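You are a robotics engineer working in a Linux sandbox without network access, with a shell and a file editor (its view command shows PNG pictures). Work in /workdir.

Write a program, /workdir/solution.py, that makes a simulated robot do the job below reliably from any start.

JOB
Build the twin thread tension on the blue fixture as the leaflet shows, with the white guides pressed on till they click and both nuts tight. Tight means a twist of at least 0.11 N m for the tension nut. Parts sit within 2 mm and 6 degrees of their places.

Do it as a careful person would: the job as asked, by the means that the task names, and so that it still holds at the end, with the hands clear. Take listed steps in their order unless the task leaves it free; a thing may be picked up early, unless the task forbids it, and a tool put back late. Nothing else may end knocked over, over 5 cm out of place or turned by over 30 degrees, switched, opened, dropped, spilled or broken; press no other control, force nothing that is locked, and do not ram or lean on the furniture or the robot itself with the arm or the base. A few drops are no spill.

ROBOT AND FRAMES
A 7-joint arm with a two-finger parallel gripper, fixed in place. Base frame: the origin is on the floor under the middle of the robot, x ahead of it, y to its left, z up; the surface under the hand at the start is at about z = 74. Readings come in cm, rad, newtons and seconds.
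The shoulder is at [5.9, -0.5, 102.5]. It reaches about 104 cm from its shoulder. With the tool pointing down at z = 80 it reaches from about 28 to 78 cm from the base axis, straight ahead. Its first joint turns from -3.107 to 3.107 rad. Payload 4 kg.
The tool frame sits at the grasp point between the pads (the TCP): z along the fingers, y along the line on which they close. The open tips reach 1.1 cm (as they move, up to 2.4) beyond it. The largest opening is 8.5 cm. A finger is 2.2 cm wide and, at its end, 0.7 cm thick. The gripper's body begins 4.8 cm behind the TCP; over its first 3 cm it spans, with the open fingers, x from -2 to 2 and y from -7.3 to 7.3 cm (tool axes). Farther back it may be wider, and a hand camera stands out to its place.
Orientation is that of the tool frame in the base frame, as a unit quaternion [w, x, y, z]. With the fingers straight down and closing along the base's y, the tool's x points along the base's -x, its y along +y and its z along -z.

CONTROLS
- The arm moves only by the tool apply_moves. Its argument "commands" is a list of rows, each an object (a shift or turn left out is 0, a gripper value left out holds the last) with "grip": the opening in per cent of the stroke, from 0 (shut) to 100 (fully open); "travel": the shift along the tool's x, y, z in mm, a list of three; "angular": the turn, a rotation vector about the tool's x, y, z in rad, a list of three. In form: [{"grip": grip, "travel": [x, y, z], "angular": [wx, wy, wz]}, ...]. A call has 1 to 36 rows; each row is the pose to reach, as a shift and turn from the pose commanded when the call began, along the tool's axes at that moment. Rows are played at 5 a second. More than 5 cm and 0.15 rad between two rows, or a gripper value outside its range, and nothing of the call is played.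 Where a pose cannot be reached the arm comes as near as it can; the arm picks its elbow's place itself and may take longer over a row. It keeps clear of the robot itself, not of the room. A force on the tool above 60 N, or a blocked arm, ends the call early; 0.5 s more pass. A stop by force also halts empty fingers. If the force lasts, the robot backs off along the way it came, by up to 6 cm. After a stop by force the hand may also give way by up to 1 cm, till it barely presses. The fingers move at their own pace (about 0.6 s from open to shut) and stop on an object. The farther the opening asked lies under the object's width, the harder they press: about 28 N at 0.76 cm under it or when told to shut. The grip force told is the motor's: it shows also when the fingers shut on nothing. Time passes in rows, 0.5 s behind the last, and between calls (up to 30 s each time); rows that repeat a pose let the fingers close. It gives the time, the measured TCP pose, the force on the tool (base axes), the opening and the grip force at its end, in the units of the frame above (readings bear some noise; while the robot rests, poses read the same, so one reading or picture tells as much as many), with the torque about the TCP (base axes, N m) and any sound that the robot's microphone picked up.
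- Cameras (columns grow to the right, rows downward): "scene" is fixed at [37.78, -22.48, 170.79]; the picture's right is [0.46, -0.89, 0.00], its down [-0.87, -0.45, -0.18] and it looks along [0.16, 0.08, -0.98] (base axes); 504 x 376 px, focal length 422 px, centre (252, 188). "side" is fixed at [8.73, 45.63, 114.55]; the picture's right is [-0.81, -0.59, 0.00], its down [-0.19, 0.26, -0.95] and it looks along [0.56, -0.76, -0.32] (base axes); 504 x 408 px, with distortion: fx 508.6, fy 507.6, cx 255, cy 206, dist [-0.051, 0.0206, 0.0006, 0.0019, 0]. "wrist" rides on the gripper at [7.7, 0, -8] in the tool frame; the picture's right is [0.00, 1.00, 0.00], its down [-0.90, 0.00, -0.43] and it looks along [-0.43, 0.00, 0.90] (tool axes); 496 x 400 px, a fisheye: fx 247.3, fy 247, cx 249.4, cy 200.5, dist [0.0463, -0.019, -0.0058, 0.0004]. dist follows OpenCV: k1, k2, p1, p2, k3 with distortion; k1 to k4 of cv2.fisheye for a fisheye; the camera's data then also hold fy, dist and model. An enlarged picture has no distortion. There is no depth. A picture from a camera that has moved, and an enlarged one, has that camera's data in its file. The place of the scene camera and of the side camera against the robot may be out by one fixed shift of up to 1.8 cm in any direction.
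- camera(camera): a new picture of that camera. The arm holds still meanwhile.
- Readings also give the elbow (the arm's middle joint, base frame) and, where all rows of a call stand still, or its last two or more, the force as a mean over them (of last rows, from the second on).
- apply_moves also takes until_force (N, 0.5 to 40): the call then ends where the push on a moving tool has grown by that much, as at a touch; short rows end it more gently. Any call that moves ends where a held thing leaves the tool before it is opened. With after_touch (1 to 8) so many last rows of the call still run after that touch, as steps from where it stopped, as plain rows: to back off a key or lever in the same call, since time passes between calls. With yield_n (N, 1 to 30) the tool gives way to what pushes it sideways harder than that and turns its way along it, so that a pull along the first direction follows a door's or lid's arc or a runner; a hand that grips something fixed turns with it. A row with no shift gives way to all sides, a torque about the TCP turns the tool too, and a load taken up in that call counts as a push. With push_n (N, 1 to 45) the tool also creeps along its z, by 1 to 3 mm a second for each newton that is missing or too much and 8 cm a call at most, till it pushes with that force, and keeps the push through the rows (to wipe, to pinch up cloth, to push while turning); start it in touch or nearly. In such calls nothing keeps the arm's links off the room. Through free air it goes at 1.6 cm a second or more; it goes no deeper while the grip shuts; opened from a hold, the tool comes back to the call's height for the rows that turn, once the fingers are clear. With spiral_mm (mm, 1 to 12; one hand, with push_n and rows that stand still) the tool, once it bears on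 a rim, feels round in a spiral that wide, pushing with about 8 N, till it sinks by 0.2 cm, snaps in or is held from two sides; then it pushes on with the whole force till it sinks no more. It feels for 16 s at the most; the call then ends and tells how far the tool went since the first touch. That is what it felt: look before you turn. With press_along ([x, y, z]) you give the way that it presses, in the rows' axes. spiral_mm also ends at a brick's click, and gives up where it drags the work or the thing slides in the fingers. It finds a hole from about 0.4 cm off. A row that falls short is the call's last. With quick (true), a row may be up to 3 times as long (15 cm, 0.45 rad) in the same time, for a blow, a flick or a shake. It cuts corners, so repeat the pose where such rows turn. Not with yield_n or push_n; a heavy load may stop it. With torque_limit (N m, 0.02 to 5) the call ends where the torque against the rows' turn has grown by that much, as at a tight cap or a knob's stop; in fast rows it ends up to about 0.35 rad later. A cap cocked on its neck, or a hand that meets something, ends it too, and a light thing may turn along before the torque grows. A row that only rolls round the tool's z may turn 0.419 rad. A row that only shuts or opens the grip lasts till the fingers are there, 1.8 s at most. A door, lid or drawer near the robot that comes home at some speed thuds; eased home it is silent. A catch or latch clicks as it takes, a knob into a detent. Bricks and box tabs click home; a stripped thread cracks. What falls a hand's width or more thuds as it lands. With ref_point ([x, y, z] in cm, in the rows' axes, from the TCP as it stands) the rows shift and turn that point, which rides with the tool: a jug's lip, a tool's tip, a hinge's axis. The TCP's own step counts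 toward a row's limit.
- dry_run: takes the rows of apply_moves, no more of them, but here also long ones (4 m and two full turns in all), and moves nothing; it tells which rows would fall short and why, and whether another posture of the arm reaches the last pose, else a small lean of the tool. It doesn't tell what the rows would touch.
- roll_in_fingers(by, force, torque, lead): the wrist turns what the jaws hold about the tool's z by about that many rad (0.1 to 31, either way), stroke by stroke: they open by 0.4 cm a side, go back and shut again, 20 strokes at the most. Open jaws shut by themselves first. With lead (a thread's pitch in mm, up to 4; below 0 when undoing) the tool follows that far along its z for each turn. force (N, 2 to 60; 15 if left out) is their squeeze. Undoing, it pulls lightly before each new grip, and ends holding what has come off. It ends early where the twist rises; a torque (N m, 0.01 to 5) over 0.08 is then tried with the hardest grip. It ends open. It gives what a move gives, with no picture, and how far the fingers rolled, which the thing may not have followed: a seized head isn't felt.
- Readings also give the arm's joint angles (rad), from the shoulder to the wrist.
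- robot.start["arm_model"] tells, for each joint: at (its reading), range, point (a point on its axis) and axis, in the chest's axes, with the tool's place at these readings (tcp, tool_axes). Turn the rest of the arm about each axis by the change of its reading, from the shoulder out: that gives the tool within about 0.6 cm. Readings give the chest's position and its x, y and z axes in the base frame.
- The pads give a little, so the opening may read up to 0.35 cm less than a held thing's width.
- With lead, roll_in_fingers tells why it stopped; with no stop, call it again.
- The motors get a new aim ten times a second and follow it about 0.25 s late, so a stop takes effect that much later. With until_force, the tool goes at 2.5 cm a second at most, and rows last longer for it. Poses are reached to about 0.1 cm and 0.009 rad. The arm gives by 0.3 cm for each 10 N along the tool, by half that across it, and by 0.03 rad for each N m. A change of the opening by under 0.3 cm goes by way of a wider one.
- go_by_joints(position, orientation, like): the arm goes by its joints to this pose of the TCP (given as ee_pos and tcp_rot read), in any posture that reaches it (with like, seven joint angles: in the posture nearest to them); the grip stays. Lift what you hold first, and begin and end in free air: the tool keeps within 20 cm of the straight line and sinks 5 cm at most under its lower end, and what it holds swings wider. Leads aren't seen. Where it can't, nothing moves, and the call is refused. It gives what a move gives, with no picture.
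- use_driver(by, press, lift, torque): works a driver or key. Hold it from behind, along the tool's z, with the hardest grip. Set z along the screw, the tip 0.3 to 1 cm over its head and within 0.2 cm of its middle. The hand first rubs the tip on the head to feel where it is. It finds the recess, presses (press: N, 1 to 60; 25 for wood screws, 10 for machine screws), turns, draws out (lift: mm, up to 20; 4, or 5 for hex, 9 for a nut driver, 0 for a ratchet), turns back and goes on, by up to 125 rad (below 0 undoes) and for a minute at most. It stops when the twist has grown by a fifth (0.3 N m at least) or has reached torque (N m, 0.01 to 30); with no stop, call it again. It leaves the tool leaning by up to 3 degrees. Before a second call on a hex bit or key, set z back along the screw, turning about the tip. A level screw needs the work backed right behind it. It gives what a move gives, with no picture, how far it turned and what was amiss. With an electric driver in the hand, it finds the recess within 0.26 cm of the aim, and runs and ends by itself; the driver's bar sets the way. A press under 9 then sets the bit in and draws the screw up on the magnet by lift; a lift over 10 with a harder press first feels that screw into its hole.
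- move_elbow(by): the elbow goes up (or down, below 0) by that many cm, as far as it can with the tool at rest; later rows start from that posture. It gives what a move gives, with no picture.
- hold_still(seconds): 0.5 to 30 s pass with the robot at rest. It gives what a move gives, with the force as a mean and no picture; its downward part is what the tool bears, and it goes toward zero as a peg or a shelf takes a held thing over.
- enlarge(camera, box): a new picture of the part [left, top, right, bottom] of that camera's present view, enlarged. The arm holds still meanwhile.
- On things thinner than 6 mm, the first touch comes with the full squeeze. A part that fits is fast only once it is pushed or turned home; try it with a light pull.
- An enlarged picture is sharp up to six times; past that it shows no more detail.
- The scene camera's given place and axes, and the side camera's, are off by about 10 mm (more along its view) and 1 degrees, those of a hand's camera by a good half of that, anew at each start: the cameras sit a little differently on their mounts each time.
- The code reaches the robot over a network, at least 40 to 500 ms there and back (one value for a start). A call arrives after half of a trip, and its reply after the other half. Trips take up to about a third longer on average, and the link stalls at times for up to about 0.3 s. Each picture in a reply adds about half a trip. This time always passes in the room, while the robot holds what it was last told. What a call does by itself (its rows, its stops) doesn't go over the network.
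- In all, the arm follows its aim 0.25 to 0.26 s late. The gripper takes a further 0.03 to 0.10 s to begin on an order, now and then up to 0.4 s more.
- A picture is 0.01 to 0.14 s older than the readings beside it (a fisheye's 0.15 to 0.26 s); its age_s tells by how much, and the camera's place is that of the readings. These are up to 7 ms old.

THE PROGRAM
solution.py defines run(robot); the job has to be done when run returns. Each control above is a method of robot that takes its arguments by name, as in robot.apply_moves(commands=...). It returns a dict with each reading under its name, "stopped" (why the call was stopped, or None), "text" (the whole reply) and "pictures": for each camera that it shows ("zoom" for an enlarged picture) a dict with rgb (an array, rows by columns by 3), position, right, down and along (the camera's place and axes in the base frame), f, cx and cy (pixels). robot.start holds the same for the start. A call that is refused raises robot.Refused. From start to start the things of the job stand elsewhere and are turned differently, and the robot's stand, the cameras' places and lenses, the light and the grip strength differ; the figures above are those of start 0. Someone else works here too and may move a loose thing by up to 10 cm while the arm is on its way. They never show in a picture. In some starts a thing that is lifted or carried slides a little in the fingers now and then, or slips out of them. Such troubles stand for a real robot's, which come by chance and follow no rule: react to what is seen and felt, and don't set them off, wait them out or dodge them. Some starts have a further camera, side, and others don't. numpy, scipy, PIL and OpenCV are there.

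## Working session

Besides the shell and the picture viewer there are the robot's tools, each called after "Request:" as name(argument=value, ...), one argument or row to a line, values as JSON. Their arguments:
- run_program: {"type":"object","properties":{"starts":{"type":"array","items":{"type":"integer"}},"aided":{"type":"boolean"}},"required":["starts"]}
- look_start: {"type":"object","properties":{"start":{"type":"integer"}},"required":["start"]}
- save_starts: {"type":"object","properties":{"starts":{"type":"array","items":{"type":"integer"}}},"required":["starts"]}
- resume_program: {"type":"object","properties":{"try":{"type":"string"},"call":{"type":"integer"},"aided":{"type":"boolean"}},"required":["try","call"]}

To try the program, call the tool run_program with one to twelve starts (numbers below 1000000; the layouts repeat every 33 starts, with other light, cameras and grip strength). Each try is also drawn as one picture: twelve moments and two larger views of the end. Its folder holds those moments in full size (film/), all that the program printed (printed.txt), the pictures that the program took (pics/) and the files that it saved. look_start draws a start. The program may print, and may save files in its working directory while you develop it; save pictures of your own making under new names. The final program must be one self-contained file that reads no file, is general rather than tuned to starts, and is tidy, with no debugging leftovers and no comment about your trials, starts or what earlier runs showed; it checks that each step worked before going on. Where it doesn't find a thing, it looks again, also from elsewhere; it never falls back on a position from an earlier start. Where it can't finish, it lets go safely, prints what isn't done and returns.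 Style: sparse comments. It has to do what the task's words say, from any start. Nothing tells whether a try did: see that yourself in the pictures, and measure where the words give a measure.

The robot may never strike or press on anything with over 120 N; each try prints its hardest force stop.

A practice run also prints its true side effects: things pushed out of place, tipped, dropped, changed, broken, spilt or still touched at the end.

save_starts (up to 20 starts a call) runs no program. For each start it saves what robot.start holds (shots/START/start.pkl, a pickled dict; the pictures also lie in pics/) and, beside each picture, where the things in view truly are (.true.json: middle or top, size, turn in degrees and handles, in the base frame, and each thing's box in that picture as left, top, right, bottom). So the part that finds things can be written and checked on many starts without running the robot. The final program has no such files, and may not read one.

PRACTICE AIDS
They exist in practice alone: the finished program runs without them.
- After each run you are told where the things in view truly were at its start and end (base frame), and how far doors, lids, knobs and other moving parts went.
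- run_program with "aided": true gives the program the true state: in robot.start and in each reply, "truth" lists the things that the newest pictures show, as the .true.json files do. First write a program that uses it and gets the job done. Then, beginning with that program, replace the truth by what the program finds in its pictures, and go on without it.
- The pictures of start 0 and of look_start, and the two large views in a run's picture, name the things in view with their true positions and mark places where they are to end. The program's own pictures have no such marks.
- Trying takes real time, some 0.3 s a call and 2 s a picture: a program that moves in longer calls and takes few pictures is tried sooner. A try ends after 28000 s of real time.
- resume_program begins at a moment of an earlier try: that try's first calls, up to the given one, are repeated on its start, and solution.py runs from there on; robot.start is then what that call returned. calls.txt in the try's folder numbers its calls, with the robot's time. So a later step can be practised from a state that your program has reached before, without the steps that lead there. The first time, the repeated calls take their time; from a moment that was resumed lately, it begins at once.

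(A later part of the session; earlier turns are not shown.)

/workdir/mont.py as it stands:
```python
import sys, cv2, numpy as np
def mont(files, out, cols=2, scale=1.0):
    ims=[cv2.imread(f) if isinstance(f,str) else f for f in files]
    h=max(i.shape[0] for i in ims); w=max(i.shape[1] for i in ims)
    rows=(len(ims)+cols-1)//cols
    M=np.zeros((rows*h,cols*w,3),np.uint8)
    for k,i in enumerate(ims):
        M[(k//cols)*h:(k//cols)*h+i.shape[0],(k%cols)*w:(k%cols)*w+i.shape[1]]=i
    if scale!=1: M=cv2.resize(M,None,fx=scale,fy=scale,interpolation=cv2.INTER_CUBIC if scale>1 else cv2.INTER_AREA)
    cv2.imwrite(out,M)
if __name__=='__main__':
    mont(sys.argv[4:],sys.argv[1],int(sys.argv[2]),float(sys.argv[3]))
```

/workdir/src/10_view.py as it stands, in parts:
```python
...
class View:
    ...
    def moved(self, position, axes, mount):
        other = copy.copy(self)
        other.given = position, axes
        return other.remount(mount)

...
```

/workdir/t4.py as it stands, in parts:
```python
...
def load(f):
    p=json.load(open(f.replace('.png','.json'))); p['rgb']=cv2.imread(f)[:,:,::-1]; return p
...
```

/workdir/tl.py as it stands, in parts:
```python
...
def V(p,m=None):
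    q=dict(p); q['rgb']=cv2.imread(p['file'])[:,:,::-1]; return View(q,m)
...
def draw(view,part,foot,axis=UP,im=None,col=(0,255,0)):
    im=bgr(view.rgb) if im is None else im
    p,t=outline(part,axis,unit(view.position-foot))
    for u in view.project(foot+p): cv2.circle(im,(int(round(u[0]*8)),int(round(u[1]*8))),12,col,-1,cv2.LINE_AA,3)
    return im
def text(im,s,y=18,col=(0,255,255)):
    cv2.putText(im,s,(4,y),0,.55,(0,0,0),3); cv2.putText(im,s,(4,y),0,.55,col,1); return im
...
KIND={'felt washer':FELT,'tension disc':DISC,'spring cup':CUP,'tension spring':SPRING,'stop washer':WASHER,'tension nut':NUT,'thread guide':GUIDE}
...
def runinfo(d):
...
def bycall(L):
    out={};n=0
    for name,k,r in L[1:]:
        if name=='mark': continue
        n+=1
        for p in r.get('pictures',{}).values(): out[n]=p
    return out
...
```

Request:
run_program(
  starts=[45,46,47,48,49,50,51,52,53,54,55,72],
)

```text
start 45: the program ran to its end; ended at 1357 s after 492 calls; force stops 0; side effects: none; picture: runs/021_start45/film.png
truly, at the start (base frame, cm): felt washer middle [47.0, 8.3, 76.6], turned -77.0 degrees; felt washer middle [45.8, 13.8, 76.6], turned -77.0 degrees; tension disc middle [53.7, 4.1, 76.6], turned -77.0 degrees; tension disc middle [52.5, 9.5, 76.6], turned -77.0 degrees; tension disc middle [51.3, 15.0, 76.6], turned -77.0 degrees; tension disc middle [48.2, 2.8, 76.6], turned -77.0 degrees; spring cup middle [50.9, -43.4, 76.6], turned -81.0 degrees; spring cup middle [50.0, -37.9, 76.6], turned -81.0 degrees; tension spring middle [57.3, -48.1, 77.1], turned -81.0 degrees; tension spring middle [56.4, -42.5, 77.1], turned -81.0 degrees; stop washer middle [55.5, -37.0, 76.5], turned -81.0 degrees; stop washer middle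 [51.8, -49.0, 76.5], turned -81.0 degrees; thread guide middle [68.9, -29.4, 74.9], turned -124.0 degrees; thread guide middle [73.2, -15.7, 74.9], turned -68.0 degrees; thread guide middle [50.9, -3.6, 74.9], turned -102.0 degrees; tension nut middle [61.9, -41.7, 77.1], turned -81.0 degrees
truly, at the end (base frame, cm): felt washer middle [57.2, -23.1, 77.6], turned -111.0 degrees; felt washer middle [57.2, -16.9, 77.6], turned -104.0 degrees; tension disc middle [57.2, -23.1, 77.9], turned -108.0 degrees; tension disc middle [57.2, -23.1, 78.2], turned -109.0 degrees; tension disc middle [57.2, -16.9, 78.2], turned -116.0 degrees; tension disc middle [57.2, -16.9, 77.9], turned -104.0 degrees; spring cup middle [57.2, -16.9, 78.6], turned -59.0 degrees; spring cup middle [57.2, -23.1, 78.6], turned -70.0 degrees; tension spring middle [57.2, -16.9, 79.5], turned -56.0 degrees; tension spring middle [57.2, -23.1, 79.5], turned -70.0 degrees; stop washer middle [57.2, -23.1, 80.4], turned -69.0 degrees; stop washer middle [57.2, -16.9, 80.4], turned -56.0 degrees; thread guide middle [54.4, -20.0, 78.3], turned -121.0 degrees; thread guide middle [54.4, -26.2, 78.3], turned -82.0 degrees; thread guide middle [54.4, -13.8, 78.3], turned -171.0 degrees; tension nut middle [57.2, -16.9, 81.2], turned -75.0 degrees
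The twin thread tension is built: the guides have clicked and both nuts are tight.

start 46: the program ran to its end; ended at 1083 s after 447 calls; force stops 0; side effects: none; picture: runs/021_start46/film.png
truly, at the start (base frame, cm): felt washer middle [62.1, 19.8, 76.6], turned -103.0 degrees; felt washer middle [63.4, 25.3, 76.6], turned -103.0 degrees; tension disc middle [66.2, 13.1, 76.6], turned -103.0 degrees; tension disc middle [67.5, 18.5, 76.6], turned -103.0 degrees; tension disc middle [68.8, 24.0, 76.6], turned -103.0 degrees; tension disc middle [60.7, 14.4, 76.6], turned -103.0 degrees; spring cup middle [55.6, -36.4, 76.6], turned -70.0 degrees; spring cup middle [53.7, -31.1, 76.6], turned -70.0 degrees; tension spring middle [62.8, -39.7, 77.1], turned -70.0 degrees; tension spring middle [60.9, -34.4, 77.1], turned -70.0 degrees; stop washer middle [58.9, -29.2, 76.5], turned -70.0 degrees; stop washer middle [57.6, -41.6, 76.5], turned -70.0 degrees; thread guide middle [61.5, 3.1, 74.9], turned -142.0 degrees; thread guide middle [79.6, 19.0, 74.9], turned -4.0 degrees; thread guide middle [53.8, 18.0, 74.9], turned -176.0 degrees; tension nut middle [66.1, -32.5, 77.1], turned -70.0 degrees
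truly, at the end (base frame, cm): felt washer middle [62.2, -13.1, 77.6], turned -140.0 degrees; felt washer middle [62.2, -6.9, 77.6], turned -137.0 degrees; tension disc middle [62.2, -13.1, 77.9], turned -130.0 degrees; tension disc middle [62.2, -13.1, 78.2], turned -138.0 degrees; tension disc middle [62.2, -6.9, 78.2], turned -137.0 degrees; tension disc middle [62.2, -6.9, 77.9], turned -117.0 degrees; spring cup middle [62.2, -6.9, 78.6], turned -13.0 degrees; spring cup middle [62.2, -13.1, 78.6], turned -44.0 degrees; tension spring middle [62.2, -6.9, 79.5], turned -36.0 degrees; tension spring middle [62.2, -13.1, 79.5], turned -49.0 degrees; stop washer middle [62.1, -13.1, 80.4], turned -54.0 degrees; stop washer middle [62.2, -6.9, 80.4], turned -37.0 degrees; thread guide middle [59.4, -3.8, 78.3], turned -90.0 degrees; thread guide middle [59.4, -10.0, 78.3], turned -28.0 degrees; thread guide middle [59.4, -16.2, 78.3], turned 148.0 degrees; tension nut middle [62.2, -6.9, 81.2], turned -75.0 degrees
The twin thread tension is built: the guides have clicked and both nuts are tight.

start 47: the program ran to its end; ended at 1197 s after 443 calls; force stops 0; side effects: none; picture: runs/021_start47/film.png
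truly, at the start (base frame, cm): felt washer middle [58.0, 10.0, 76.6], turned -89.0 degrees; felt washer middle [57.9, 15.6, 76.6], turned -89.0 degrees; tension disc middle [63.7, 4.5, 76.6], turned -89.0 degrees; tension disc middle [63.6, 10.1, 76.6], turned -89.0 degrees; tension disc middle [63.5, 15.7, 76.6], turned -89.0 degrees; tension disc middle [58.1, 4.4, 76.6], turned -89.0 degrees; spring cup middle [50.4, -45.5, 76.6], turned -55.0 degrees; spring cup middle [47.2, -40.9, 76.6], turned -55.0 degrees; tension spring middle [58.2, -46.9, 77.1], turned -55.0 degrees; tension spring middle [55.0, -42.3, 77.1], turned -55.0 degrees; stop washer middle [51.8, -37.7, 76.5], turned -55.0 degrees; stop washer middle [53.6, -50.1, 76.5], turned -55.0 degrees; thread guide middle [71.3, 20.3, 74.6], turned 151.0 degrees; thread guide middle [70.7, -13.6, 74.9], turned 139.0 degrees; thread guide middle [50.0, 5.7, 74.9], turned -135.0 degrees; tension nut middle [59.6, -39.1, 77.1], turned -55.0 degrees
truly, at the end (base frame, cm): felt washer middle [57.2, -18.1, 77.6], turned -115.0 degrees; felt washer middle [57.2, -11.9, 77.6], turned -116.0 degrees; tension disc middle [57.2, -11.9, 77.9], turned -107.0 degrees; tension disc middle [57.2, -18.1, 78.2], turned -113.0 degrees; tension disc middle [57.2, -11.9, 78.2], turned -121.0 degrees; tension disc middle [57.2, -18.1, 77.9], turned -114.0 degrees; spring cup middle [57.2, -11.9, 78.6], turned -47.0 degrees; spring cup middle [57.2, -18.1, 78.6], turned -34.0 degrees; tension spring middle [57.2, -11.9, 79.5], turned -32.0 degrees; tension spring middle [57.2, -18.1, 79.5], turned -47.0 degrees; stop washer middle [57.2, -18.1, 80.4], turned -41.0 degrees; stop washer middle [57.2, -12.0, 80.4],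 turned -24.0 degrees; thread guide middle [54.4, -8.8, 78.3], turned 154.0 degrees; thread guide middle [54.4, -21.2, 78.3], turned 127.0 degrees; thread guide middle [54.4, -15.0, 78.3], turned -159.0 degrees; tension nut middle [57.2, -11.9, 81.2], turned -44.0 degrees
The twin thread tension is built: the guides have clicked and both nuts are tight.

start 48: the program ran to its end; ended at 1170 s after 432 calls; force stops 0; side effects: none; picture: runs/021_start48/film.png
truly, at the start (base frame, cm): felt washer middle [50.3, 28.0, 76.6], turned -109.0 degrees; felt washer middle [52.1, 33.3, 76.6], turned -109.0 degrees; tension disc middle [53.8, 20.9, 76.6], turned -109.0 degrees; tension disc middle [55.6, 26.2, 76.6], turned -109.0 degrees; tension disc middle [57.4, 31.5, 76.6], turned -109.0 degrees; tension disc middle [48.5, 22.7, 76.6], turned -109.0 degrees; spring cup middle [57.0, -26.3, 76.6], turned -94.0 degrees; spring cup middle [57.4, -20.7, 76.6], turned -94.0 degrees; tension spring middle [62.2, -32.3, 77.1], turned -94.0 degrees; tension spring middle [62.6, -26.7, 77.1], turned -94.0 degrees; stop washer middle [63.0, -21.2, 76.5], turned -94.0 degrees; stop washer middle [56.6, -31.9, 76.5], turned -94.0 degrees; thread guide middle [69.9, 38.4, 74.9], turned 157.0 degrees; thread guide middle [60.0, 12.1, 74.9], turned -46.0 degrees; thread guide middle [65.1, -2.4, 74.9], turned 10.0 degrees; tension nut middle [68.2, -27.1, 77.1], turned -94.0 degrees
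truly, at the end (base frame, cm): felt washer middle [57.2, -3.1, 77.6], turned -140.0 degrees; felt washer middle [57.2, 3.1, 77.6], turned -139.0 degrees; tension disc middle [57.2, -3.1, 77.9], turned -132.0 degrees; tension disc middle [57.2, -3.1, 78.2], turned -135.0 degrees; tension disc middle [57.2, 3.1, 78.2], turned -138.0 degrees; tension disc middle [57.2, 3.1, 77.9], turned -137.0 degrees; spring cup middle [57.2, 3.1, 78.6], turned -68.0 degrees; spring cup middle [57.2, -3.1, 78.6], turned -72.0 degrees; tension spring middle [57.2, 3.1, 79.5], turned -54.0 degrees; tension spring middle [57.2, -3.1, 79.5], turned -69.0 degrees; stop washer middle [57.3, -3.1, 80.4], turned -77.0 degrees; stop washer middle [57.3, 3.1, 80.4], turned -54.0 degrees; thread guide middle [54.4, 6.2, 78.3], turned 134.0 degrees; thread guide middle [54.4, 0.0, 78.3], turned 19.0 degrees; thread guide middle [54.4, -6.2, 78.3], turned 4.0 degrees; tension nut middle [57.2, 3.1, 81.2], turned -81.0 degrees
The twin thread tension is built: the guides have clicked and both nuts are tight.

start 49: the program ran to its end; ended at 1243 s after 451 calls; force stops 0; side effects: none; picture: runs/021_start49/film.png
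truly, at the start (base frame, cm): felt washer middle [50.1, 16.6, 76.6], turned -87.0 degrees; felt washer middle [49.8, 22.2, 76.6], turned -87.0 degrees; tension disc middle [56.0, 11.3, 76.6], turned -87.0 degrees; tension disc middle [55.7, 16.9, 76.6], turned -87.0 degrees; tension disc middle [55.4, 22.5, 76.6], turned -87.0 degrees; tension disc middle [50.4, 11.0, 76.6], turned -87.0 degrees; spring cup middle [56.7, -30.4, 76.6], turned -104.0 degrees; spring cup middle [58.1, -25.0, 76.6], turned -104.0 degrees; tension spring middle [60.8, -37.2, 77.1], turned -104.0 degrees; tension spring middle [62.1, -31.8, 77.1], turned -104.0 degrees; stop washer middle [63.5, -26.3, 76.5], turned -104.0 degrees; stop washer middle [55.3, -35.8, 76.5], turned -104.0 degrees; thread guide middle [62.8, 4.8, 74.9], turned -96.0 degrees; thread guide middle [59.1, 29.4, 74.9], turned 152.0 degrees; thread guide middle [65.0, 20.8, 74.9], turned 61.0 degrees; tension nut middle [67.6, -33.1, 77.1], turned -104.0 degrees
truly, at the end (base frame, cm): felt washer middle [57.2, -8.1, 77.6], turned -115.0 degrees; felt washer middle [57.2, -1.9, 77.6], turned -115.0 degrees; tension disc middle [57.2, -8.1, 77.9], turned -102.0 degrees; tension disc middle [57.2, -8.1, 78.2], turned -110.0 degrees; tension disc middle [57.2, -1.9, 78.2], turned -111.0 degrees; tension disc middle [57.2, -1.9, 77.9], turned -101.0 degrees; spring cup middle [57.2, -1.9, 78.6], turned -73.0 degrees; spring cup middle [57.2, -8.1, 78.6], turned -87.0 degrees; tension spring middle [57.2, -1.9, 79.5], turned -67.0 degrees; tension spring middle [57.2, -8.1, 79.5], turned -83.0 degrees; thread guide middle [54.4, -11.2, 78.3], turned -122.0 degrees; thread guide middle [54.4, -5.0, 78.3], turned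 118.0 degrees; thread guide middle [54.4, 1.2, 78.3], turned 34.0 degrees; tension nut middle [57.2, -1.9, 81.2], turned -87.0 degrees; tension nut middle [57.2, -8.1, 81.2], turned -97.0 degrees; peg board middle [55.7, 16.9, 75.4], turned -87.0 degrees
The twin thread tension is built: the guides have clicked and both nuts are tight.

start 50: the program ran to its end; ended at 1162 s after 421 calls; force stops 0; side effects: none; picture: runs/021_start50/film.png
truly, at the start (base frame, cm): felt washer middle [55.0, 20.5, 76.6], turned -108.0 degrees; felt washer middle [56.6, 25.8, 76.6], turned -108.0 degrees; tension disc middle [58.6, 13.4, 76.6], turned -108.0 degrees; tension disc middle [60.3, 18.8, 76.6], turned -108.0 degrees; tension disc middle [62.0, 24.1, 76.6], turned -108.0 degrees; tension disc middle [53.3, 15.1, 76.6], turned -108.0 degrees; spring cup middle [47.5, -30.1, 76.6], turned -124.0 degrees; spring cup middle [50.7, -25.5, 76.6], turned -124.0 degrees; tension spring middle [49.0, -37.9, 77.1], turned -124.0 degrees; tension spring middle [52.2, -33.3, 77.1], turned -124.0 degrees; stop washer middle [55.3, -28.7, 76.5], turned -124.0 degrees; stop washer middle [44.4, -34.8, 76.5], turned -124.0 degrees; thread guide middle [69.5, -13.6, 74.9], turned 164.0 degrees; thread guide middle [55.2, 0.2, 75.5], turned 86.0 degrees; thread guide middle [53.6, 3.0, 74.9], turned -122.0 degrees; tension nut middle [56.8, -36.4, 77.1], turned -124.0 degrees
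truly, at the end (base frame, cm): felt washer middle [57.2, -13.1, 77.6], turned -146.0 degrees; felt washer middle [57.2, -6.9, 77.6], turned -139.0 degrees; tension disc middle [57.2, -13.1, 77.9], turned -143.0 degrees; tension disc middle [57.2, -13.1, 78.2], turned -145.0 degrees; tension disc middle [57.2, -6.9, 78.2], turned -139.0 degrees; tension disc middle [57.2, -6.9, 77.9], turned -140.0 degrees; spring cup middle [57.2, -6.9, 78.6], turned -96.0 degrees; spring cup middle [57.2, -13.1, 78.6], turned -109.0 degrees; tension spring middle [57.2, -6.9, 79.5], turned -88.0 degrees; tension spring middle [57.2, -13.1, 79.5], turned -111.0 degrees; stop washer middle [57.2, -13.1, 80.4], turned -111.0 degrees; stop washer middle [57.2, -6.9, 80.4], turned -92.0 degrees; thread guide middle [54.4, -16.2, 78.3], turned 158.0 degrees; thread guide middle [54.4, -3.8, 78.3], turned 149.0 degrees; thread guide middle [54.4, -10.0, 78.3], turned -138.0 degrees; tension nut middle [57.2, -6.9, 81.2], turned -108.0 degrees
The twin thread tension is built: the guides have clicked and both nuts are tight.

start 51: the program ran to its end; ended at 1089 s after 428 calls; force stops 0; side effects: none; picture: runs/021_start51/film.png
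truly, at the start (base frame, cm): felt washer middle [55.3, 16.1, 76.6], turned -112.0 degrees; felt washer middle [57.4, 21.3, 76.6], turned -112.0 degrees; tension disc middle [58.4, 8.9, 76.6], turned -112.0 degrees; tension disc middle [60.5, 14.1, 76.6], turned -112.0 degrees; tension disc middle [62.6, 19.3, 76.6], turned -112.0 degrees; tension disc middle [53.2, 10.9, 76.6], turned -112.0 degrees; spring cup middle [49.7, -41.0, 76.6], turned -94.0 degrees; spring cup middle [50.2, -35.5, 76.6], turned -94.0 degrees; tension spring middle [54.9, -47.1, 77.1], turned -94.0 degrees; tension spring middle [55.3, -41.5, 77.1], turned -94.0 degrees; stop washer middle [55.8, -35.9, 76.5], turned -94.0 degrees; stop washer middle [49.3, -46.6, 76.5], turned -94.0 degrees; thread guide middle [76.0, 13.7, 74.9], turned -76.0 degrees; thread guide middle [72.0, -21.0, 74.9], turned 171.0 degrees; thread guide middle [53.2, -0.8, 74.9], turned 34.0 degrees; tension nut middle [60.9, -41.9, 77.1], turned -94.0 degrees
truly, at the end (base frame, cm): felt washer middle [57.2, -18.1, 77.6], turned -152.0 degrees; felt washer middle [57.2, -11.9, 77.6], turned -145.0 degrees; tension disc middle [57.2, -18.1, 77.9], turned -141.0 degrees; tension disc middle [57.2, -18.1, 78.2], turned -139.0 degrees; tension disc middle [57.2, -11.9, 78.2], turned -139.0 degrees; tension disc middle [57.2, -11.9, 77.9], turned -131.0 degrees; spring cup middle [57.2, -11.9, 78.6], turned -59.0 degrees; spring cup middle [57.2, -18.1, 78.6], turned -67.0 degrees; tension spring middle [57.2, -11.9, 79.5], turned -63.0 degrees; tension spring middle [57.2, -18.1, 79.5], turned -67.0 degrees; stop washer middle [57.2, -18.1, 80.4], turned -78.0 degrees; stop washer middle [57.2, -11.9,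 80.4], turned -61.0 degrees; thread guide middle [54.4, -8.8, 78.3], turned -89.0 degrees; thread guide middle [54.4, -15.0, 78.3], turned 171.0 degrees; thread guide middle [54.4, -21.2, 78.3], turned 14.0 degrees; tension nut middle [57.2, -11.9, 81.2], turned -81.0 degrees
The twin thread tension is built: the guides have clicked and both nuts are tight.

start 52: the program ran to its end; ended at 1191 s after 431 calls; force stops 0; side effects: none; picture: runs/021_start52/film.png
truly, at the start (base frame, cm): felt washer middle [44.1, 54.1, 76.6], turned -58.0 degrees; felt washer middle [41.1, 58.9, 76.6], turned -58.0 degrees; tension disc middle [51.8, 52.3, 76.6], turned -58.0 degrees; tension disc middle [48.8, 57.0, 76.6], turned -58.0 degrees; tension disc middle [45.9, 61.8, 76.6], turned -58.0 degrees; tension disc middle [47.0, 49.3, 76.6], turned -58.0 degrees; spring cup middle [69.6, 11.0, 76.6], turned -26.0 degrees; spring cup middle [64.6, 13.5, 76.6], turned -26.0 degrees; tension spring middle [77.1, 13.7, 77.1], turned -26.0 degrees; tension spring middle [72.1, 16.1, 77.1], turned -26.0 degrees; stop washer middle [67.0, 18.5, 76.5], turned -26.0 degrees; stop washer middle [74.7, 8.6, 76.5], turned -26.0 degrees; thread guide middle [62.1, 43.3, 74.9], turned 128.0 degrees; thread guide middle [51.0, 32.7, 74.9], turned -132.0 degrees; thread guide middle [33.6, 53.6, 74.9], turned 76.0 degrees; tension nut middle [74.5, 21.1, 77.1], turned -26.0 degrees
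truly, at the end (base frame, cm): felt washer middle [60.3, 34.8, 77.6], turned -81.0 degrees; felt washer middle [55.9, 39.1, 77.6], turned -81.0 degrees; tension disc middle [55.9, 39.1, 77.9], turned -66.0 degrees; tension disc middle [60.3, 34.7, 78.2], turned -78.0 degrees; tension disc middle [55.9, 39.2, 78.2], turned -80.0 degrees; tension disc middle [60.3, 34.7, 77.9], turned -74.0 degrees; spring cup middle [55.9, 39.1, 78.6], turned 6.0 degrees; spring cup middle [60.3, 34.7, 78.6], turned -5.0 degrees; tension spring middle [55.9, 39.1, 79.5], turned 19.0 degrees; tension spring middle [60.3, 34.7, 79.5], turned -9.0 degrees; stop washer middle [60.4, 34.7, 80.4], turned -11.0 degrees; thread guide middle [51.7, 39.3, 78.3], turned 124.0 degrees; thread guide middle [60.5, 30.6, 78.3], turned -139.0 degrees; thread guide middle [56.1, 35.0, 78.3], turned 47.0 degrees; tension nut middle [55.9, 39.1, 81.2], turned -19.0 degrees; tension nut middle [60.3, 34.7, 81.2], turned -26.0 degrees
The twin thread tension is built: the guides have clicked and both nuts are tight.

start 53: the program ran to its end; ended at 1096 s after 421 calls; force stops 0; side effects: none; picture: runs/021_start53/film.png
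truly, at the start (base frame, cm): felt washer middle [62.9, 8.3, 76.6], turned -81.0 degrees; felt washer middle [61.9, 13.8, 76.6], turned -81.0 degrees; tension disc middle [69.3, 3.7, 76.6], turned -81.0 degrees; tension disc middle [68.4, 9.2, 76.6], turned -81.0 degrees; tension disc middle [67.5, 14.7, 76.6], turned -81.0 degrees; tension disc middle [63.8, 2.7, 76.6], turned -81.0 degrees; spring cup middle [55.9, -41.9, 76.6], turned -80.0 degrees; spring cup middle [55.0, -36.4, 76.6], turned -80.0 degrees; tension spring middle [62.4, -46.4, 77.1], turned -80.0 degrees; tension spring middle [61.4, -40.9, 77.1], turned -80.0 degrees; stop washer middle [60.5, -35.4, 76.5], turned -80.0 degrees; stop washer middle [56.9, -47.4, 76.5], turned -80.0 degrees; thread guide middle [75.3, -9.4, 74.9], turned 17.0 degrees; thread guide middle [73.9, 22.7, 74.9], turned -95.0 degrees; thread guide middle [55.9, 10.8, 74.9], turned 109.0 degrees; tension nut middle [67.0, -39.9, 77.1], turned -80.0 degrees
truly, at the end (base frame, cm): felt washer middle [62.2, -18.1, 77.6], turned -103.0 degrees; felt washer middle [62.2, -11.9, 77.6], turned -97.0 degrees; tension disc middle [62.2, -11.9, 77.9], turned -97.0 degrees; tension disc middle [62.2, -18.1, 78.2], turned -104.0 degrees; tension disc middle [62.2, -11.9, 78.2], turned -101.0 degrees; tension disc middle [62.2, -18.1, 77.9], turned -103.0 degrees; spring cup middle [62.2, -12.0, 78.6], turned -58.0 degrees; spring cup middle [62.2, -18.1, 78.6], turned -68.0 degrees; tension spring middle [62.2, -11.9, 79.5], turned -60.0 degrees; tension spring middle [62.2, -18.1, 79.5], turned -69.0 degrees; stop washer middle [62.2, -18.1, 80.4], turned -67.0 degrees; stop washer middle [62.1, -11.9, 80.4], turned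 -49.0 degrees; thread guide middle [59.4, -15.0, 78.3], turned 33.0 degrees; thread guide middle [59.4, -8.8, 78.3], turned -123.0 degrees; thread guide middle [59.4, -21.2, 78.3], turned 75.0 degrees; tension nut middle [62.2, -11.9, 81.2], turned -70.0 degrees
The twin thread tension is built: the guides have clicked and both nuts are tight.

start 54: the program ran to its end; ended at 1052 s after 434 calls; force stops 0; side effects: none; picture: runs/021_start54/film.png
truly, at the start (base frame, cm): felt washer middle [69.4, 13.8, 76.6], turned -90.0 degrees; felt washer middle [69.5, 19.4, 76.6], turned -90.0 degrees; tension disc middle [75.0, 8.2, 76.6], turned -90.0 degrees; tension disc middle [75.0, 13.8, 76.6], turned -90.0 degrees; tension disc middle [75.1, 19.4, 76.6], turned -90.0 degrees; tension disc middle [69.4, 8.2, 76.6], turned -90.0 degrees; spring cup middle [65.5, -34.7, 76.6], turned -63.0 degrees; spring cup middle [63.0, -29.7, 76.6], turned -63.0 degrees; tension spring middle [73.0, -37.2, 77.1], turned -63.0 degrees; tension spring middle [70.5, -32.2, 77.1], turned -63.0 degrees; stop washer middle [68.0, -27.2, 76.5], turned -63.0 degrees; stop washer middle [68.0, -39.7, 76.5], turned -63.0 degrees; thread guide middle [61.9, 15.2, 74.9], turned -175.0 degrees; thread guide middle [73.5, -16.4, 74.9], turned -151.0 degrees; thread guide middle [71.2, 27.0, 74.9], turned -170.0 degrees; tension nut middle [75.5, -29.7, 77.1], turned -63.0 degrees
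truly, at the end (base frame, cm): felt washer middle [67.2, -13.1, 77.6], turned -115.0 degrees; felt washer middle [67.2, -6.9, 77.6], turned -115.0 degrees; tension disc middle [67.2, -6.9, 77.9], turned -105.0 degrees; tension disc middle [67.2, -13.1, 78.2], turned -113.0 degrees; tension disc middle [67.2, -6.9, 78.2], turned -112.0 degrees; tension disc middle [67.2, -13.1, 77.9], turned -106.0 degrees; spring cup middle [67.2, -6.9, 78.6], turned -41.0 degrees; spring cup middle [67.2, -13.1, 78.6], turned -50.0 degrees; tension spring middle [67.2, -6.9, 79.5], turned -44.0 degrees; tension spring middle [67.2, -13.1, 79.5], turned -49.0 degrees; stop washer middle [67.2, -13.1, 80.4], turned -56.0 degrees; thread guide middle [64.4, -10.0, 78.3], turned 161.0 degrees; thread guide middle [64.4, -16.2, 78.3], turned -153.0 degrees; thread guide middle [64.4, -3.8, 78.3], turned 164.0 degrees; tension nut middle [67.2, -6.9, 81.2], turned -63.0 degrees; tension nut middle [67.2, -13.1, 81.2], turned -69.0 degrees
The twin thread tension is built: the guides have clicked and both nuts are tight.

start 55: the program ran to its end; ended at 1316 s after 487 calls; force stops 0; side effects: none; picture: runs/021_start55/film.png
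truly, at the start (base frame, cm): felt washer middle [52.9, 13.3, 76.6], turned -105.0 degrees; felt washer middle [54.3, 18.7, 76.6], turned -105.0 degrees; tension disc middle [56.8, 6.4, 76.6], turned -105.0 degrees; tension disc middle [58.3, 11.8, 76.6], turned -105.0 degrees; tension disc middle [59.7, 17.2, 76.6], turned -105.0 degrees; tension disc middle [51.4, 7.9, 76.6], turned -105.0 degrees; spring cup middle [54.9, -39.9, 76.6], turned -78.0 degrees; spring cup middle [53.6, -34.4, 76.6], turned -78.0 degrees; tension spring middle [61.5, -44.1, 77.1], turned -78.0 degrees; tension spring middle [60.3, -38.7, 77.1], turned -78.0 degrees; stop washer middle [59.1, -33.2, 76.5], turned -78.0 degrees; stop washer middle [56.1, -45.3, 76.5], turned -78.0 degrees; thread guide middle [50.3, -15.0, 74.9], turned -94.0 degrees; thread guide middle [67.0, 19.7, 74.6], turned 178.0 degrees; thread guide middle [50.5, -7.1, 74.9], turned 104.0 degrees; tension nut middle [65.8, -37.4, 77.1], turned -78.0 degrees
truly, at the end (base frame, cm): felt washer middle [57.2, -18.1, 77.6], turned -140.0 degrees; felt washer middle [57.2, -11.9, 77.6], turned -134.0 degrees; tension disc middle [57.2, -18.1, 77.9], turned -140.0 degrees; tension disc middle [57.2, -18.1, 78.2], turned -142.0 degrees; tension disc middle [57.2, -11.9, 78.2], turned -133.0 degrees; tension disc middle [57.2, -11.9, 77.9], turned -135.0 degrees; spring cup middle [57.2, -11.9, 78.6], turned -55.0 degrees; spring cup middle [57.2, -18.1, 78.6], turned -67.0 degrees; tension spring middle [57.2, -11.9, 79.5], turned -49.0 degrees; tension spring middle [57.2, -18.1, 79.5], turned -67.0 degrees; stop washer middle [57.2, -18.1, 80.4], turned -66.0 degrees; stop washer middle [57.2, -11.9,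 80.4], turned -49.0 degrees; thread guide middle [54.4, -8.8, 78.3], turned -87.0 degrees; thread guide middle [54.4, -15.0, 78.3], turned 0.0 degrees; thread guide middle [54.4, -21.2, 78.3], turned 100.0 degrees; tension nut middle [57.2, -11.9, 81.2], turned -71.0 degrees
The twin thread tension is built: the guides have clicked and both nuts are tight.

start 72: the program ran to its end; ended at 1034 s after 428 calls; force stops 0; side effects: none; picture: runs/021_start72/film.png
truly, at the start (base frame, cm): felt washer middle [55.6, 14.2, 76.6], turned -87.0 degrees; felt washer middle [55.3, 19.8, 76.6], turned -87.0 degrees; tension disc middle [61.4, 8.9, 76.6], turned -87.0 degrees; tension disc middle [61.2, 14.5, 76.6], turned -87.0 degrees; tension disc middle [60.9, 20.0, 76.6], turned -87.0 degrees; tension disc middle [55.8, 8.6, 76.6], turned -87.0 degrees; spring cup middle [57.3, -40.8, 76.6], turned -73.0 degrees; spring cup middle [55.6, -35.5, 76.6], turned -73.0 degrees; tension spring middle [64.3, -44.5, 77.1], turned -73.0 degrees; tension spring middle [62.7, -39.2, 77.1], turned -73.0 degrees; stop washer middle [61.0, -33.8, 76.5], turned -73.0 degrees; stop washer middle [59.0, -46.2, 76.5], turned -73.0 degrees; thread guide middle [54.9, -20.6, 74.9], turned 130.0 degrees; thread guide middle [66.6, -17.9, 74.9], turned -92.0 degrees; thread guide middle [74.2, -4.4, 74.9], turned -136.0 degrees; tension nut middle [68.0, -37.5, 77.1], turned -73.0 degrees
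truly, at the end (base frame, cm): felt washer middle [62.2, -18.1, 77.6], turned -122.0 degrees; felt washer middle [62.2, -11.9, 77.6], turned -123.0 degrees; tension disc middle [62.2, -18.1, 77.9], turned -114.0 degrees; tension disc middle [62.2, -18.1, 78.2], turned -119.0 degrees; tension disc middle [62.2, -11.9, 78.2], turned -122.0 degrees; tension disc middle [62.2, -11.9, 77.9], turned -109.0 degrees; spring cup middle [62.2, -11.9, 78.6], turned -49.0 degrees; spring cup middle [62.2, -18.1, 78.6], turned -58.0 degrees; tension spring middle [62.2, -11.9, 79.5], turned -50.0 degrees; tension spring middle [62.2, -18.1, 79.5], turned -61.0 degrees; stop washer middle [62.2, -18.1, 80.4], turned -64.0 degrees; stop washer middle [62.2, -11.9, 80.4], turned -44.0 degrees; thread guide middle [59.4, -21.2, 78.3], turned 131.0 degrees; thread guide middle [59.4, -8.8, 78.3], turned -76.0 degrees; thread guide middle [59.4, -15.0, 78.3], turned -148.0 degrees; tension nut middle [62.2, -11.9, 81.2], turned -66.0 degrees
The twin thread tension is built: the guides have clicked and both nuts are tight.
```

```bash
cd /workdir; python3 summ.py runs/021_* | cut -c1-210; cp -r src tmp/src_v4
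```

```text
== runs/021_start45  491 1353.5 1 1f 1f 1f 1 1f 1f 1f 1 1f 1f 1f 1f 1f 1 1f 1f | nuts 16.4 15.7 5.44! 0.03! 16.4 15.7 5.16! 0.03! | unwinds 3
     89  164.9 pick <guide [50.85 -3.58 73.97] > -> False None w 2.26
     95  172.6 measure <guide [50.88 -3.63 73.97] > [50.  4. 86.] [51. -4. 86.] 5.00 -> False 
    108  206.0 search guide [50.88 -3.63 73.97] -> None 
    108  206.0 pick <guide [50.88 -3.63 73.97] > -> False None w 8.47
== runs/021_start46  446 1080.6 1f 1 1 1 1f 1 1 1f 1 1 1 1 1 1f 1f 1f 1f | nuts 17.9 16.4 3.19! 0.03! 17.9 16.4 3.36! 0.03! | unwinds 3
   HELD   88  129.0 measure_held  -> None 0.56 <guide [ 0.1  -0.04  2.85] [-0.24 -0.   -0.97]> was [0.18, 0.0, 2.85]
== runs/021_start47  442 1193.7 1f 1 0 2 1 1f 1f 1f 1 1 1f 1 1 1f 1 1 1f 1f | nuts 17.9 16.4 3.36! 0.03! 17.9 16.4 3.36! 0.03! | unwinds 3
    107  193.3 thread [54.43 -8.83 78.15] 0.45 !! Askew('the guide sits askew in the fingers')
   HELD  109  194.5 measure_held  -> None 0.58 <guide [-0.83 -0.02  2.02] [1. 0. 0.]> was [-0.93, -0.05, 2.02]
    116  217.9 put_down 1.20 -1.25 -> <guide [ 39.94 -21.54  74.9 ] [0.17 0.28 0.95]> 
    116  217.9 turn_over  -> None 
== runs/021_start48  431 1166.5 1 1 1f 1 1f 1 1 1 1f 1 1 1 1 1 1f 1f 1f | nuts 17.9 16.5 3.15! 0.01! 17.9 16.5 3.14! 0.03! | unwinds 3
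   HELD   64  103.8 measure_held  -> None 0.40 <guide [0.01 0.   2.88] > was [0.04, 0.0, 2.88]
   HELD   88  153.3 measure_held  -> None 0.49 <guide [-0.02  0.01  2.84] > was [-0.04, 0.0, 2.84]
   HELD  112  202.8 measure_held  -> None 0.40 <guide [0.2  0.01 2.9 ] [-0.24 -0.   -0.97]> was [0.13, 0.0, 2.9]
== runs/021_start49  450 1239.3 1 1 1f 1f 1 1 1f 1 1 1 1 1 1f 1 1 1f 1f | nuts 17.9 16.5 3.15! 0.03! 17.9 16.5 3.36! 0.03! | unwinds 3
== runs/021_start50  420 1158.9 1 1 1 1 1f 1 1 1f 1 1 1 1 1 1 1 1f 1f | nuts 17.9 16.5 3.15! 0.03! 17.9 16.5 2.51! 0.01! | unwinds 3
== runs/021_start51  427 1086.3 1 1 1 1 1 1 1 1 1 1 1 1 1 1f 1 1f 1f | nuts 16.4 15.7 5.62! 0.01! 16.4 15.7 5.62! 0.03! | unwinds 3
   HELD   86  131.5 measure_held  -> None 0.54 <guide [ 0.11 -0.01  2.83] [-0.12  0.   -0.99]> was [0.17, 0.0, 2.83]
   HELD  112  177.8 measure_held  -> None 0.56 <guide [0.4  0.01 3.08] [-0.46  0.   -0.89]> was [0.46, 0.0, 3.08]
== runs/021_start52  430 1187.5 1f 1 1 1 1 1 1 1 1 1 1 1 1 1f 1 1f 1f | nuts 17.9 16.0 3.36! 0.03! 17.9 16.0 3.36! 0.01! | unwinds 3
     10   17.6     apply_moves [60.23 37.32 88.22] F [-0.8, -0.1, 0.6] w 8.52 out of reach, approached as far as the arm can: row 7 (row 7: joint 4 at its end (1 is at the shoulder); short by 0.9 cm and 0.122 r
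   HELD  136  253.0 measure_held  -> None 0.56 <felt washer [-0.1  -0.03  1.86] > was [-0.05, 0.0, 1.86]
== runs/021_start53  420 1093.1 1 1 1 1 1 1 1 1f 1 1 1 1 1f 1 1f 1f 1f | nuts 16.2 15.7 5.62! 0.03! 16.2 15.7 5.60! 0.03! | unwinds 3
== runs/021_start54  433 1049.7 1 1 1f 1 2f 1 1 1f 1 1f 1 1 1 1 1f 1f 1f | nuts 16.0 15.7 5.62! 0.01! 16.0 15.8 5.62! 0.03! | unwinds 3
     10   14.1     apply_moves [69.76 -8.74 88.1 ] F [0.6, 0.2, 0.1] w 8.49 out of reach, approached as far as the arm can: row 7 (row 7: the arm is stretched; short by 0.5 cm and 0.052 rad)
== runs/021_start55  486 1312.3 1 0 2 1 1f 1 1f 1 1 1 1 1f 1f 1 1f 1 1f 1f | nuts 16.4 15.7 5.62! 0.03! 16.4 15.7 5.16! 0.03! | unwinds 3
     89  167.1 thread [ 54.36 -15.01  78.16] 0.45 !! Askew('the guide sits askew in the fingers')
     98  194.6 put_down 1.20 -1.25 -> <guide [34.27 -8.66 74.13] [-0.02 -0.08  1.  ]> 
     98  194.6 turn_over  -> None 
    127  253.5 measure <guide [48.55  5.58 76.04] [0.27 0.96 0.  ]> [47. 13. 86.] [49.  6. 86.] 5.00 -> False 
    136  277.0 search guide [48.55  5.58 76.04] -> None 
    136  277.0 pick <guide [48.55  5.58 76.04] [0.27 0.96 0.  ]> -> False None w 8.47
== runs/021_start72  427 1031.2 1f 1 1 1 1 1 1 1 1 1 1 1 1 1 1f 1f 1f | nuts 16.2 15.7 5.62! 0.03! 16.2 15.7 5.60! 0.03! | unwinds 3
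   HELD   86  124.6 measure_held  -> None 0.53 <guide [-0.04 -0.04  2.78] [-0.12 -0.   -0.99]> was [0.15, 0.0, 2.78]
```

```bash
cd /workdir; sed -n '1,200p' runs/021_start47/notes.txt | awk '$1>=92 && $1<=135' | cut -c1-200; cat > t42.py <<'E'
from tl import *
ims=[]
def held(d,c):
    L,mount,fx=runinfo(d); P=bycall(L); n=0
    for name,a,r in L[1:]:
        if name!='mark': n+=1
        elif a[0]=='held' and n in c:
            v=V(P[n],mount).moved(*a[4],mount); ims.append(text(draw(v,[p for p in KIND.values() if p.name==a[1]][0],a[2],a[3]),f'{d[-7:]} {n}'))
held('runs/021_start48',(64,88,112)); held('runs/021_start47',(107,109)); held('runs/021_start55',(89,))
cv2.imwrite('tmp/m.png',np.vstack([np.hstack([cv2.resize(i,(440,440)) for i in ims[k:k+3]]) for k in (0,3)]))
E
python3 t42.py
```

```text
  95  159.9 on_post guide [ 54.42 -15.03  78.15] [ 54.42 -15.03  77.38] -> <guide [ 54.42 -15.03  77.36] > 
  95  159.9 plan_grasp <guide [70.81 19.51 74.63] [0.51 0.86 0.  ]> -> (4.03 grasp(yaw -2.05 lean -0.00 [-0.9  -0.05  1.96] 2.27)) 
 101  170.0       find_axis [0.51 0.86 0.  ]
 101  170.0       place_outline (0.58 [70.84 19.52 74.63])
 101  170.0       polish (0.62 [70.84 19.52 74.66])
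 101  170.0 measure <guide [70.81 19.51 74.63] [0.51 0.86 0.  ]> [72. 13. 86.] [71. 20. 86.] 5.00 -> True 
 101  170.0 plan_grasp <guide [70.86 19.52 74.63] [0.51 0.86 0.  ]> -> (4.01 grasp(yaw -2.05 lean -0.00 [-0.9  -0.05  1.96] 2.27)) 
 103  186.7       steer 0 mm [0.52 0.25 0.93] [0.52 0.25 0.93]
 105  190.2       steer 1 mm [1.13 1.18 1.67] [0.05 0.37 0.57]
 107  193.3 pick <guide [70.81 19.51 74.63] [0.51 0.86 0.  ]> -> True <guide [-0.93 -0.05  2.02] [1. 0. 0.]> w 1.28
 107  193.3 thread [54.43 -8.83 78.15] 0.45 !! Askew('the guide sits askew in the fingers')
 109  194.5 measure_held  -> None 0.58 <guide [-0.83 -0.02  2.02] [1. 0. 0.]>
 113  211.2     apply_moves [ 39.07 -22.93  76.34] F [0.2, -0.5, -0.1] w 1.28 stopped in row 9: FORCE
 116  217.9 put_down 1.20 -1.25 -> <guide [ 39.94 -21.54  74.9 ] [0.17 0.28 0.95]> 
 116  217.9 turn_over  -> None 
 116  217.9 plan_grasp <guide [ 40.1  -21.29  74.85] > -> (0.00 grasp(yaw -0.95 lean -0.00 [0.   0.   2.84] 2.27)) 
 122  227.0       find_axis [0. 0. 1.]
 122  227.0       place_outline (0.61 [ 39.74 -21.24  74.85])
 122  227.0       polish (0.67 [ 39.95 -21.55  73.98])
 122  227.0 measure <guide [ 40.1  -21.29  74.85] > [ 47. -19.  86.] [ 40. -21.  86.] 5.00 -> True 
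 122  227.0 plan_grasp <guide [ 39.95 -21.55  73.98] > -> (0.00 grasp(yaw -0.95 lean -0.00 [0.   0.   2.84] 2.27)) 
 125  240.9       steer 1 mm [ 0.64 -0.81 -1.3 ] [0.17 0.21 0.6 ]
 126  243.2       steer 0 mm [-0.05 -0.14 -0.6 ] [-0.05 -0.14 -0.6 ]
 128  246.3 pick <guide [ 40.1  -21.29  74.85] > -> True <guide [0.01 0.   2.78] > w 1.27
 131  250.7 measure_held  -> None 0.66 <guide [ 0.02 -0.01  2.78] >
 133  259.9       steer 1 mm [-0.12 -2.19  3.  ] [0.38 0.11 0.7 ]
 134  262.8 thread [54.43 -8.83 78.15] 0.45 -> None [54.43 -8.79 77.7 ]
 135  265.2     apply_moves [54.4  -8.81 80.2 ] F [-3.0, 1.4, 0.3] w 1.27 heard: snap stopped in row 8: FORCETraceback (most recent call last):
  File "/workdir/t42.py", line 10, in <module>
    cv2.imwrite('tmp/m.png',np.vstack([np.hstack([cv2.resize(i,(440,440)) for i in ims[k:k+3]]) for k in (0,3)]))
                            ~~~~~~~~~^^^^^^^^^^^^^^^^^^^^^^^^^^^^^^^^^^^^^^^^^^^^^^^^^^^^^^^^^^^^^^^^^^^^^^^^^^^
    return _nx.concatenate(arrs, 0, dtype=dtype, casting=casting)
           ~~~~~~~~~~~~~~~^^^^^^^^^^^^^^^^^^^^^^^^^^^^^^^^^^^^^^^
ValueError: all the input array dimensions except for the concatenation axis must match exactly, but along dimension 1, the array at index 0 has size 1320 and the array at index 1 has size 440
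```

View /workdir/tmp/m.png

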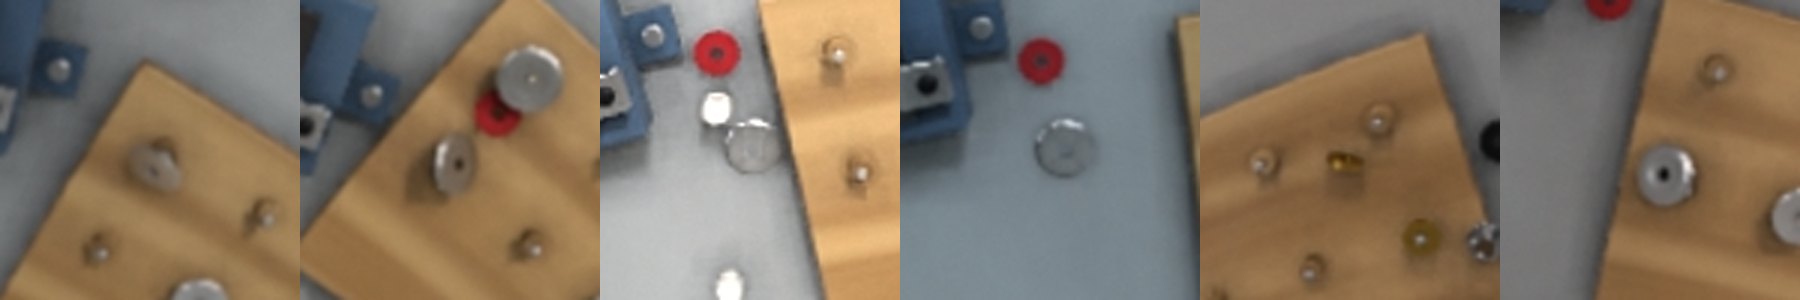

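```bash
cd /workdir; sed -i 's/^cv2.imwrite.*/cv2.imwrite("tmp\/m.png",np.hstack([cv2.resize(i,(400,400)) for i in ims]))/' t42.py; python3 t42.py; grep -h -B3 "put_down" runs/018_*/notes.txt runs/021_start55/notes.txt | cut -c1-160; python3 - <<'E'
import pickle,numpy as np
for d,a,b in (('021_start47',110,116),('021_start55',92,98)):
    L=pickle.load(open(f'runs/{d}/log.pkl','rb')); n=0
    for name,k,r in L[1:]:
        if name=='mark': continue
        n+=1
        if a<=n<=b and 'ee_pos' in r: print(n,name,len(k.get('commands',[])),k.get('until_force'),r['time_s'],r['ee_pos'],r['ft_force'],r['torque'],r['elbow'],np.round(r['joint angles'],2),(r['stopped'] or '')[:200])
E
ls runs/021_start47/film
```

```text
 109  200.0 thread [54.44 -8.76 78.17] 0.45 !! Askew('the guide sits askew in the fingers')
 111  201.2 measure_held  -> 0.71 <guide [-1.63  0.04  1.87] [ 0.99 -0.    0.12]>
 116  223.5     apply_moves [ 40.76 -24.1   76.7 ] F [0.1, 0.1, 0.1] w 1.23 stopped in row 20: FORCE
 119  227.7 put_down 0.00 -0.12 -> <guide [ 42.13 -24.36  74.65] [-0.98  0.2  -0.  ]> 
--
 132  254.8 thread [54.44 -8.76 78.17] 0.45 !! Askew('the guide sits askew in the fingers')
 134  256.1 measure_held  -> 0.71 <guide [-1.4   0.04  1.98] [ 1.  0. -0.]>
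 138  272.5     apply_moves [40.57 -3.69 76.36] F [-0.4, 0.8, 0.4] w 1.26 stopped in row 10: FORCE
 141  278.4 put_down 1.20 -1.25 -> <guide [40.34 -5.11 74.4 ] [-0.04 -0.31  0.95]> 
--
 130  235.3 thread [54.39 -8.82 78.19] 0.45 !! Askew('the guide sits askew in the fingers')
 132  236.4 measure_held  -> 0.79 <guide [-1.61 -0.02  2.6 ] [ 0.97  0.   -0.24]>
 136  256.1     apply_moves [34.87 -6.79 76.36] F [0.6, -0.9, 1.2] w 1.24 stopped in row 11: FORCE
 139  262.2 put_down 1.20 -1.25 -> <guide [34.39 -8.68 74.  ] [-0.02 -0.08  1.  ]> 
--
  89  167.1 thread [ 54.36 -15.01  78.16] 0.45 !! Askew('the guide sits askew in the fingers')
  91  168.4 measure_held  -> None 0.65 <guide [-1.55  0.    2.62] [ 0.97  0.   -0.24]>
  95  188.2     apply_moves [34.79 -6.74 76.43] F [-0.2, 0.2, 1.1] w 1.29 stopped in row 10: FORCE
  98  194.6 put_down 1.20 -1.25 -> <guide [34.27 -8.66 74.13] [-0.02 -0.08  1.  ]> 
110 apply_moves 20 None 203.7 [40.09, -21.01, 86.1] [0.7, 0.1, 0.1] [-0.02, 0.01, -0.03] [21.8, -10.71, 139.96] [-0.57  0.46 -0.02  1.93  0.01  0.75  1.55] 
111 apply_moves 10 None 206.4 [39.2, -22.93, 80.72] [0.2, -0.5, 0.3] [-0.03, 0.01, 0.03] [8.43, -39.17, 116.97] [-1.49  1.23 -0.45  1.58 -0.55  1.28  2.56] 
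112 apply_moves 7 3 208.6 [39.0, -22.84, 77.19] [0.6, -0.1, 0.4] [-0.01, -0.05, -0.03] [8.6, -40.56, 114.24] [-1.49  1.3  -0.44  1.55 -0.52  1.25  2.59] 
113 apply_moves 26 2 211.2 [39.07, -22.93, 76.34] [0.2, -0.5, -0.1] [-0.01, -0.01, 0.0] [8.77, -40.68, 113.36] [-1.48  1.32 -0.43  1.53 -0.52  1.24  2.6 ] stopped in row 9: the force on the tool changed by as much as was asked; the commanded pose now lies on the row's line, as far along as the tool got
114 apply_moves 1 None 212.3 [39.06, -22.95, 76.37] [0.3, -0.4, -0.4] [-0.02, 0.01, -0.01] [8.77, -40.68, 113.36] [-1.48  1.32 -0.43  1.53 -0.52  1.25  2.59] 
115 apply_moves 7 None 214.4 [38.99, -22.87, 85.91] [0.7, 0.9, -0.5] [-0.01, -0.02, 0.02] [7.41, -37.65, 121.09] [-1.52  1.12 -0.48  1.62 -0.56  1.32  2.5 ] 
116 apply_moves 10 None 217.9 [39.0, -22.79, 85.84] [0.3, -0.2, 0.1] [0.01, 0.03, 0.0] [20.81, -12.0, 139.88] [-0.65  0.47 -0.06  1.94  0.04  0.73  1.58] 
92 apply_moves 33 None 180.0 [34.23, -8.85, 85.99] [1.1, -0.4, -0.4] [-0.01, 0.02, 0.01] [17.39, -2.92, 142.86] [-0.21  0.28  0.12  2.26 -0.05  0.59 -1.46] 
93 apply_moves 10 None 182.8 [35.11, -6.69, 80.85] [0.5, 0.1, 0.0] [-0.01, -0.02, -0.05] [29.69, 31.28, 117.49] [ 0.94  1.19  0.59  1.89  0.35  1.1  -2.55] 
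94 apply_moves 8 3 185.3 [34.71, -6.72, 77.17] [-0.5, 0.1, -1.3] [0.06, 0.0, 0.02] [30.87, 31.74, 114.37] [ 0.93  1.28  0.57  1.87  0.31  1.06 -2.58] 
95 apply_moves 26 2 188.2 [34.79, -6.74, 76.43] [-0.2, 0.2, 1.1] [-0.06, -0.02, 0.0] [31.06, 31.89, 113.61] [ 0.93  1.3   0.56  1.86  0.3   1.05 -2.58] stopped in row 10: the force on the tool changed by as much as was asked; the commanded pose now lies on the row's line, as far along as the tool got
96 apply_moves 1 None 189.6 [34.79, -6.75, 76.43] [0.0, 0.6, 0.0] [-0.05, 0.02, 0.0] [31.06, 31.89, 113.61] [ 0.93  1.3   0.56  1.86  0.3   1.05 -2.58] 
97 apply_moves 7 None 191.8 [34.56, -6.67, 85.83] [0.3, -0.2, -0.2] [-0.03, -0.03, -0.02] [27.36, 30.32, 122.29] [ 0.98  1.08  0.65  1.95  0.37  1.14 -2.5 ] 
98 apply_moves 10 None 194.6 [34.76, -6.78, 85.92] [0.8, -1.2, -1.3] [-0.02, 0.01, 0.01] [17.88, -0.9, 143.01] [-0.06  0.28  0.21  2.26 -0.09  0.6  -1.5 ] 
00_0s.png
01_36s.png
02_81s.png
03_122s.png
04_183s.png
05_263s.png
06_370s.png
07_511s.png
08_704s.png
09_891s.png
10_1062s.png
11_1197s.png
```

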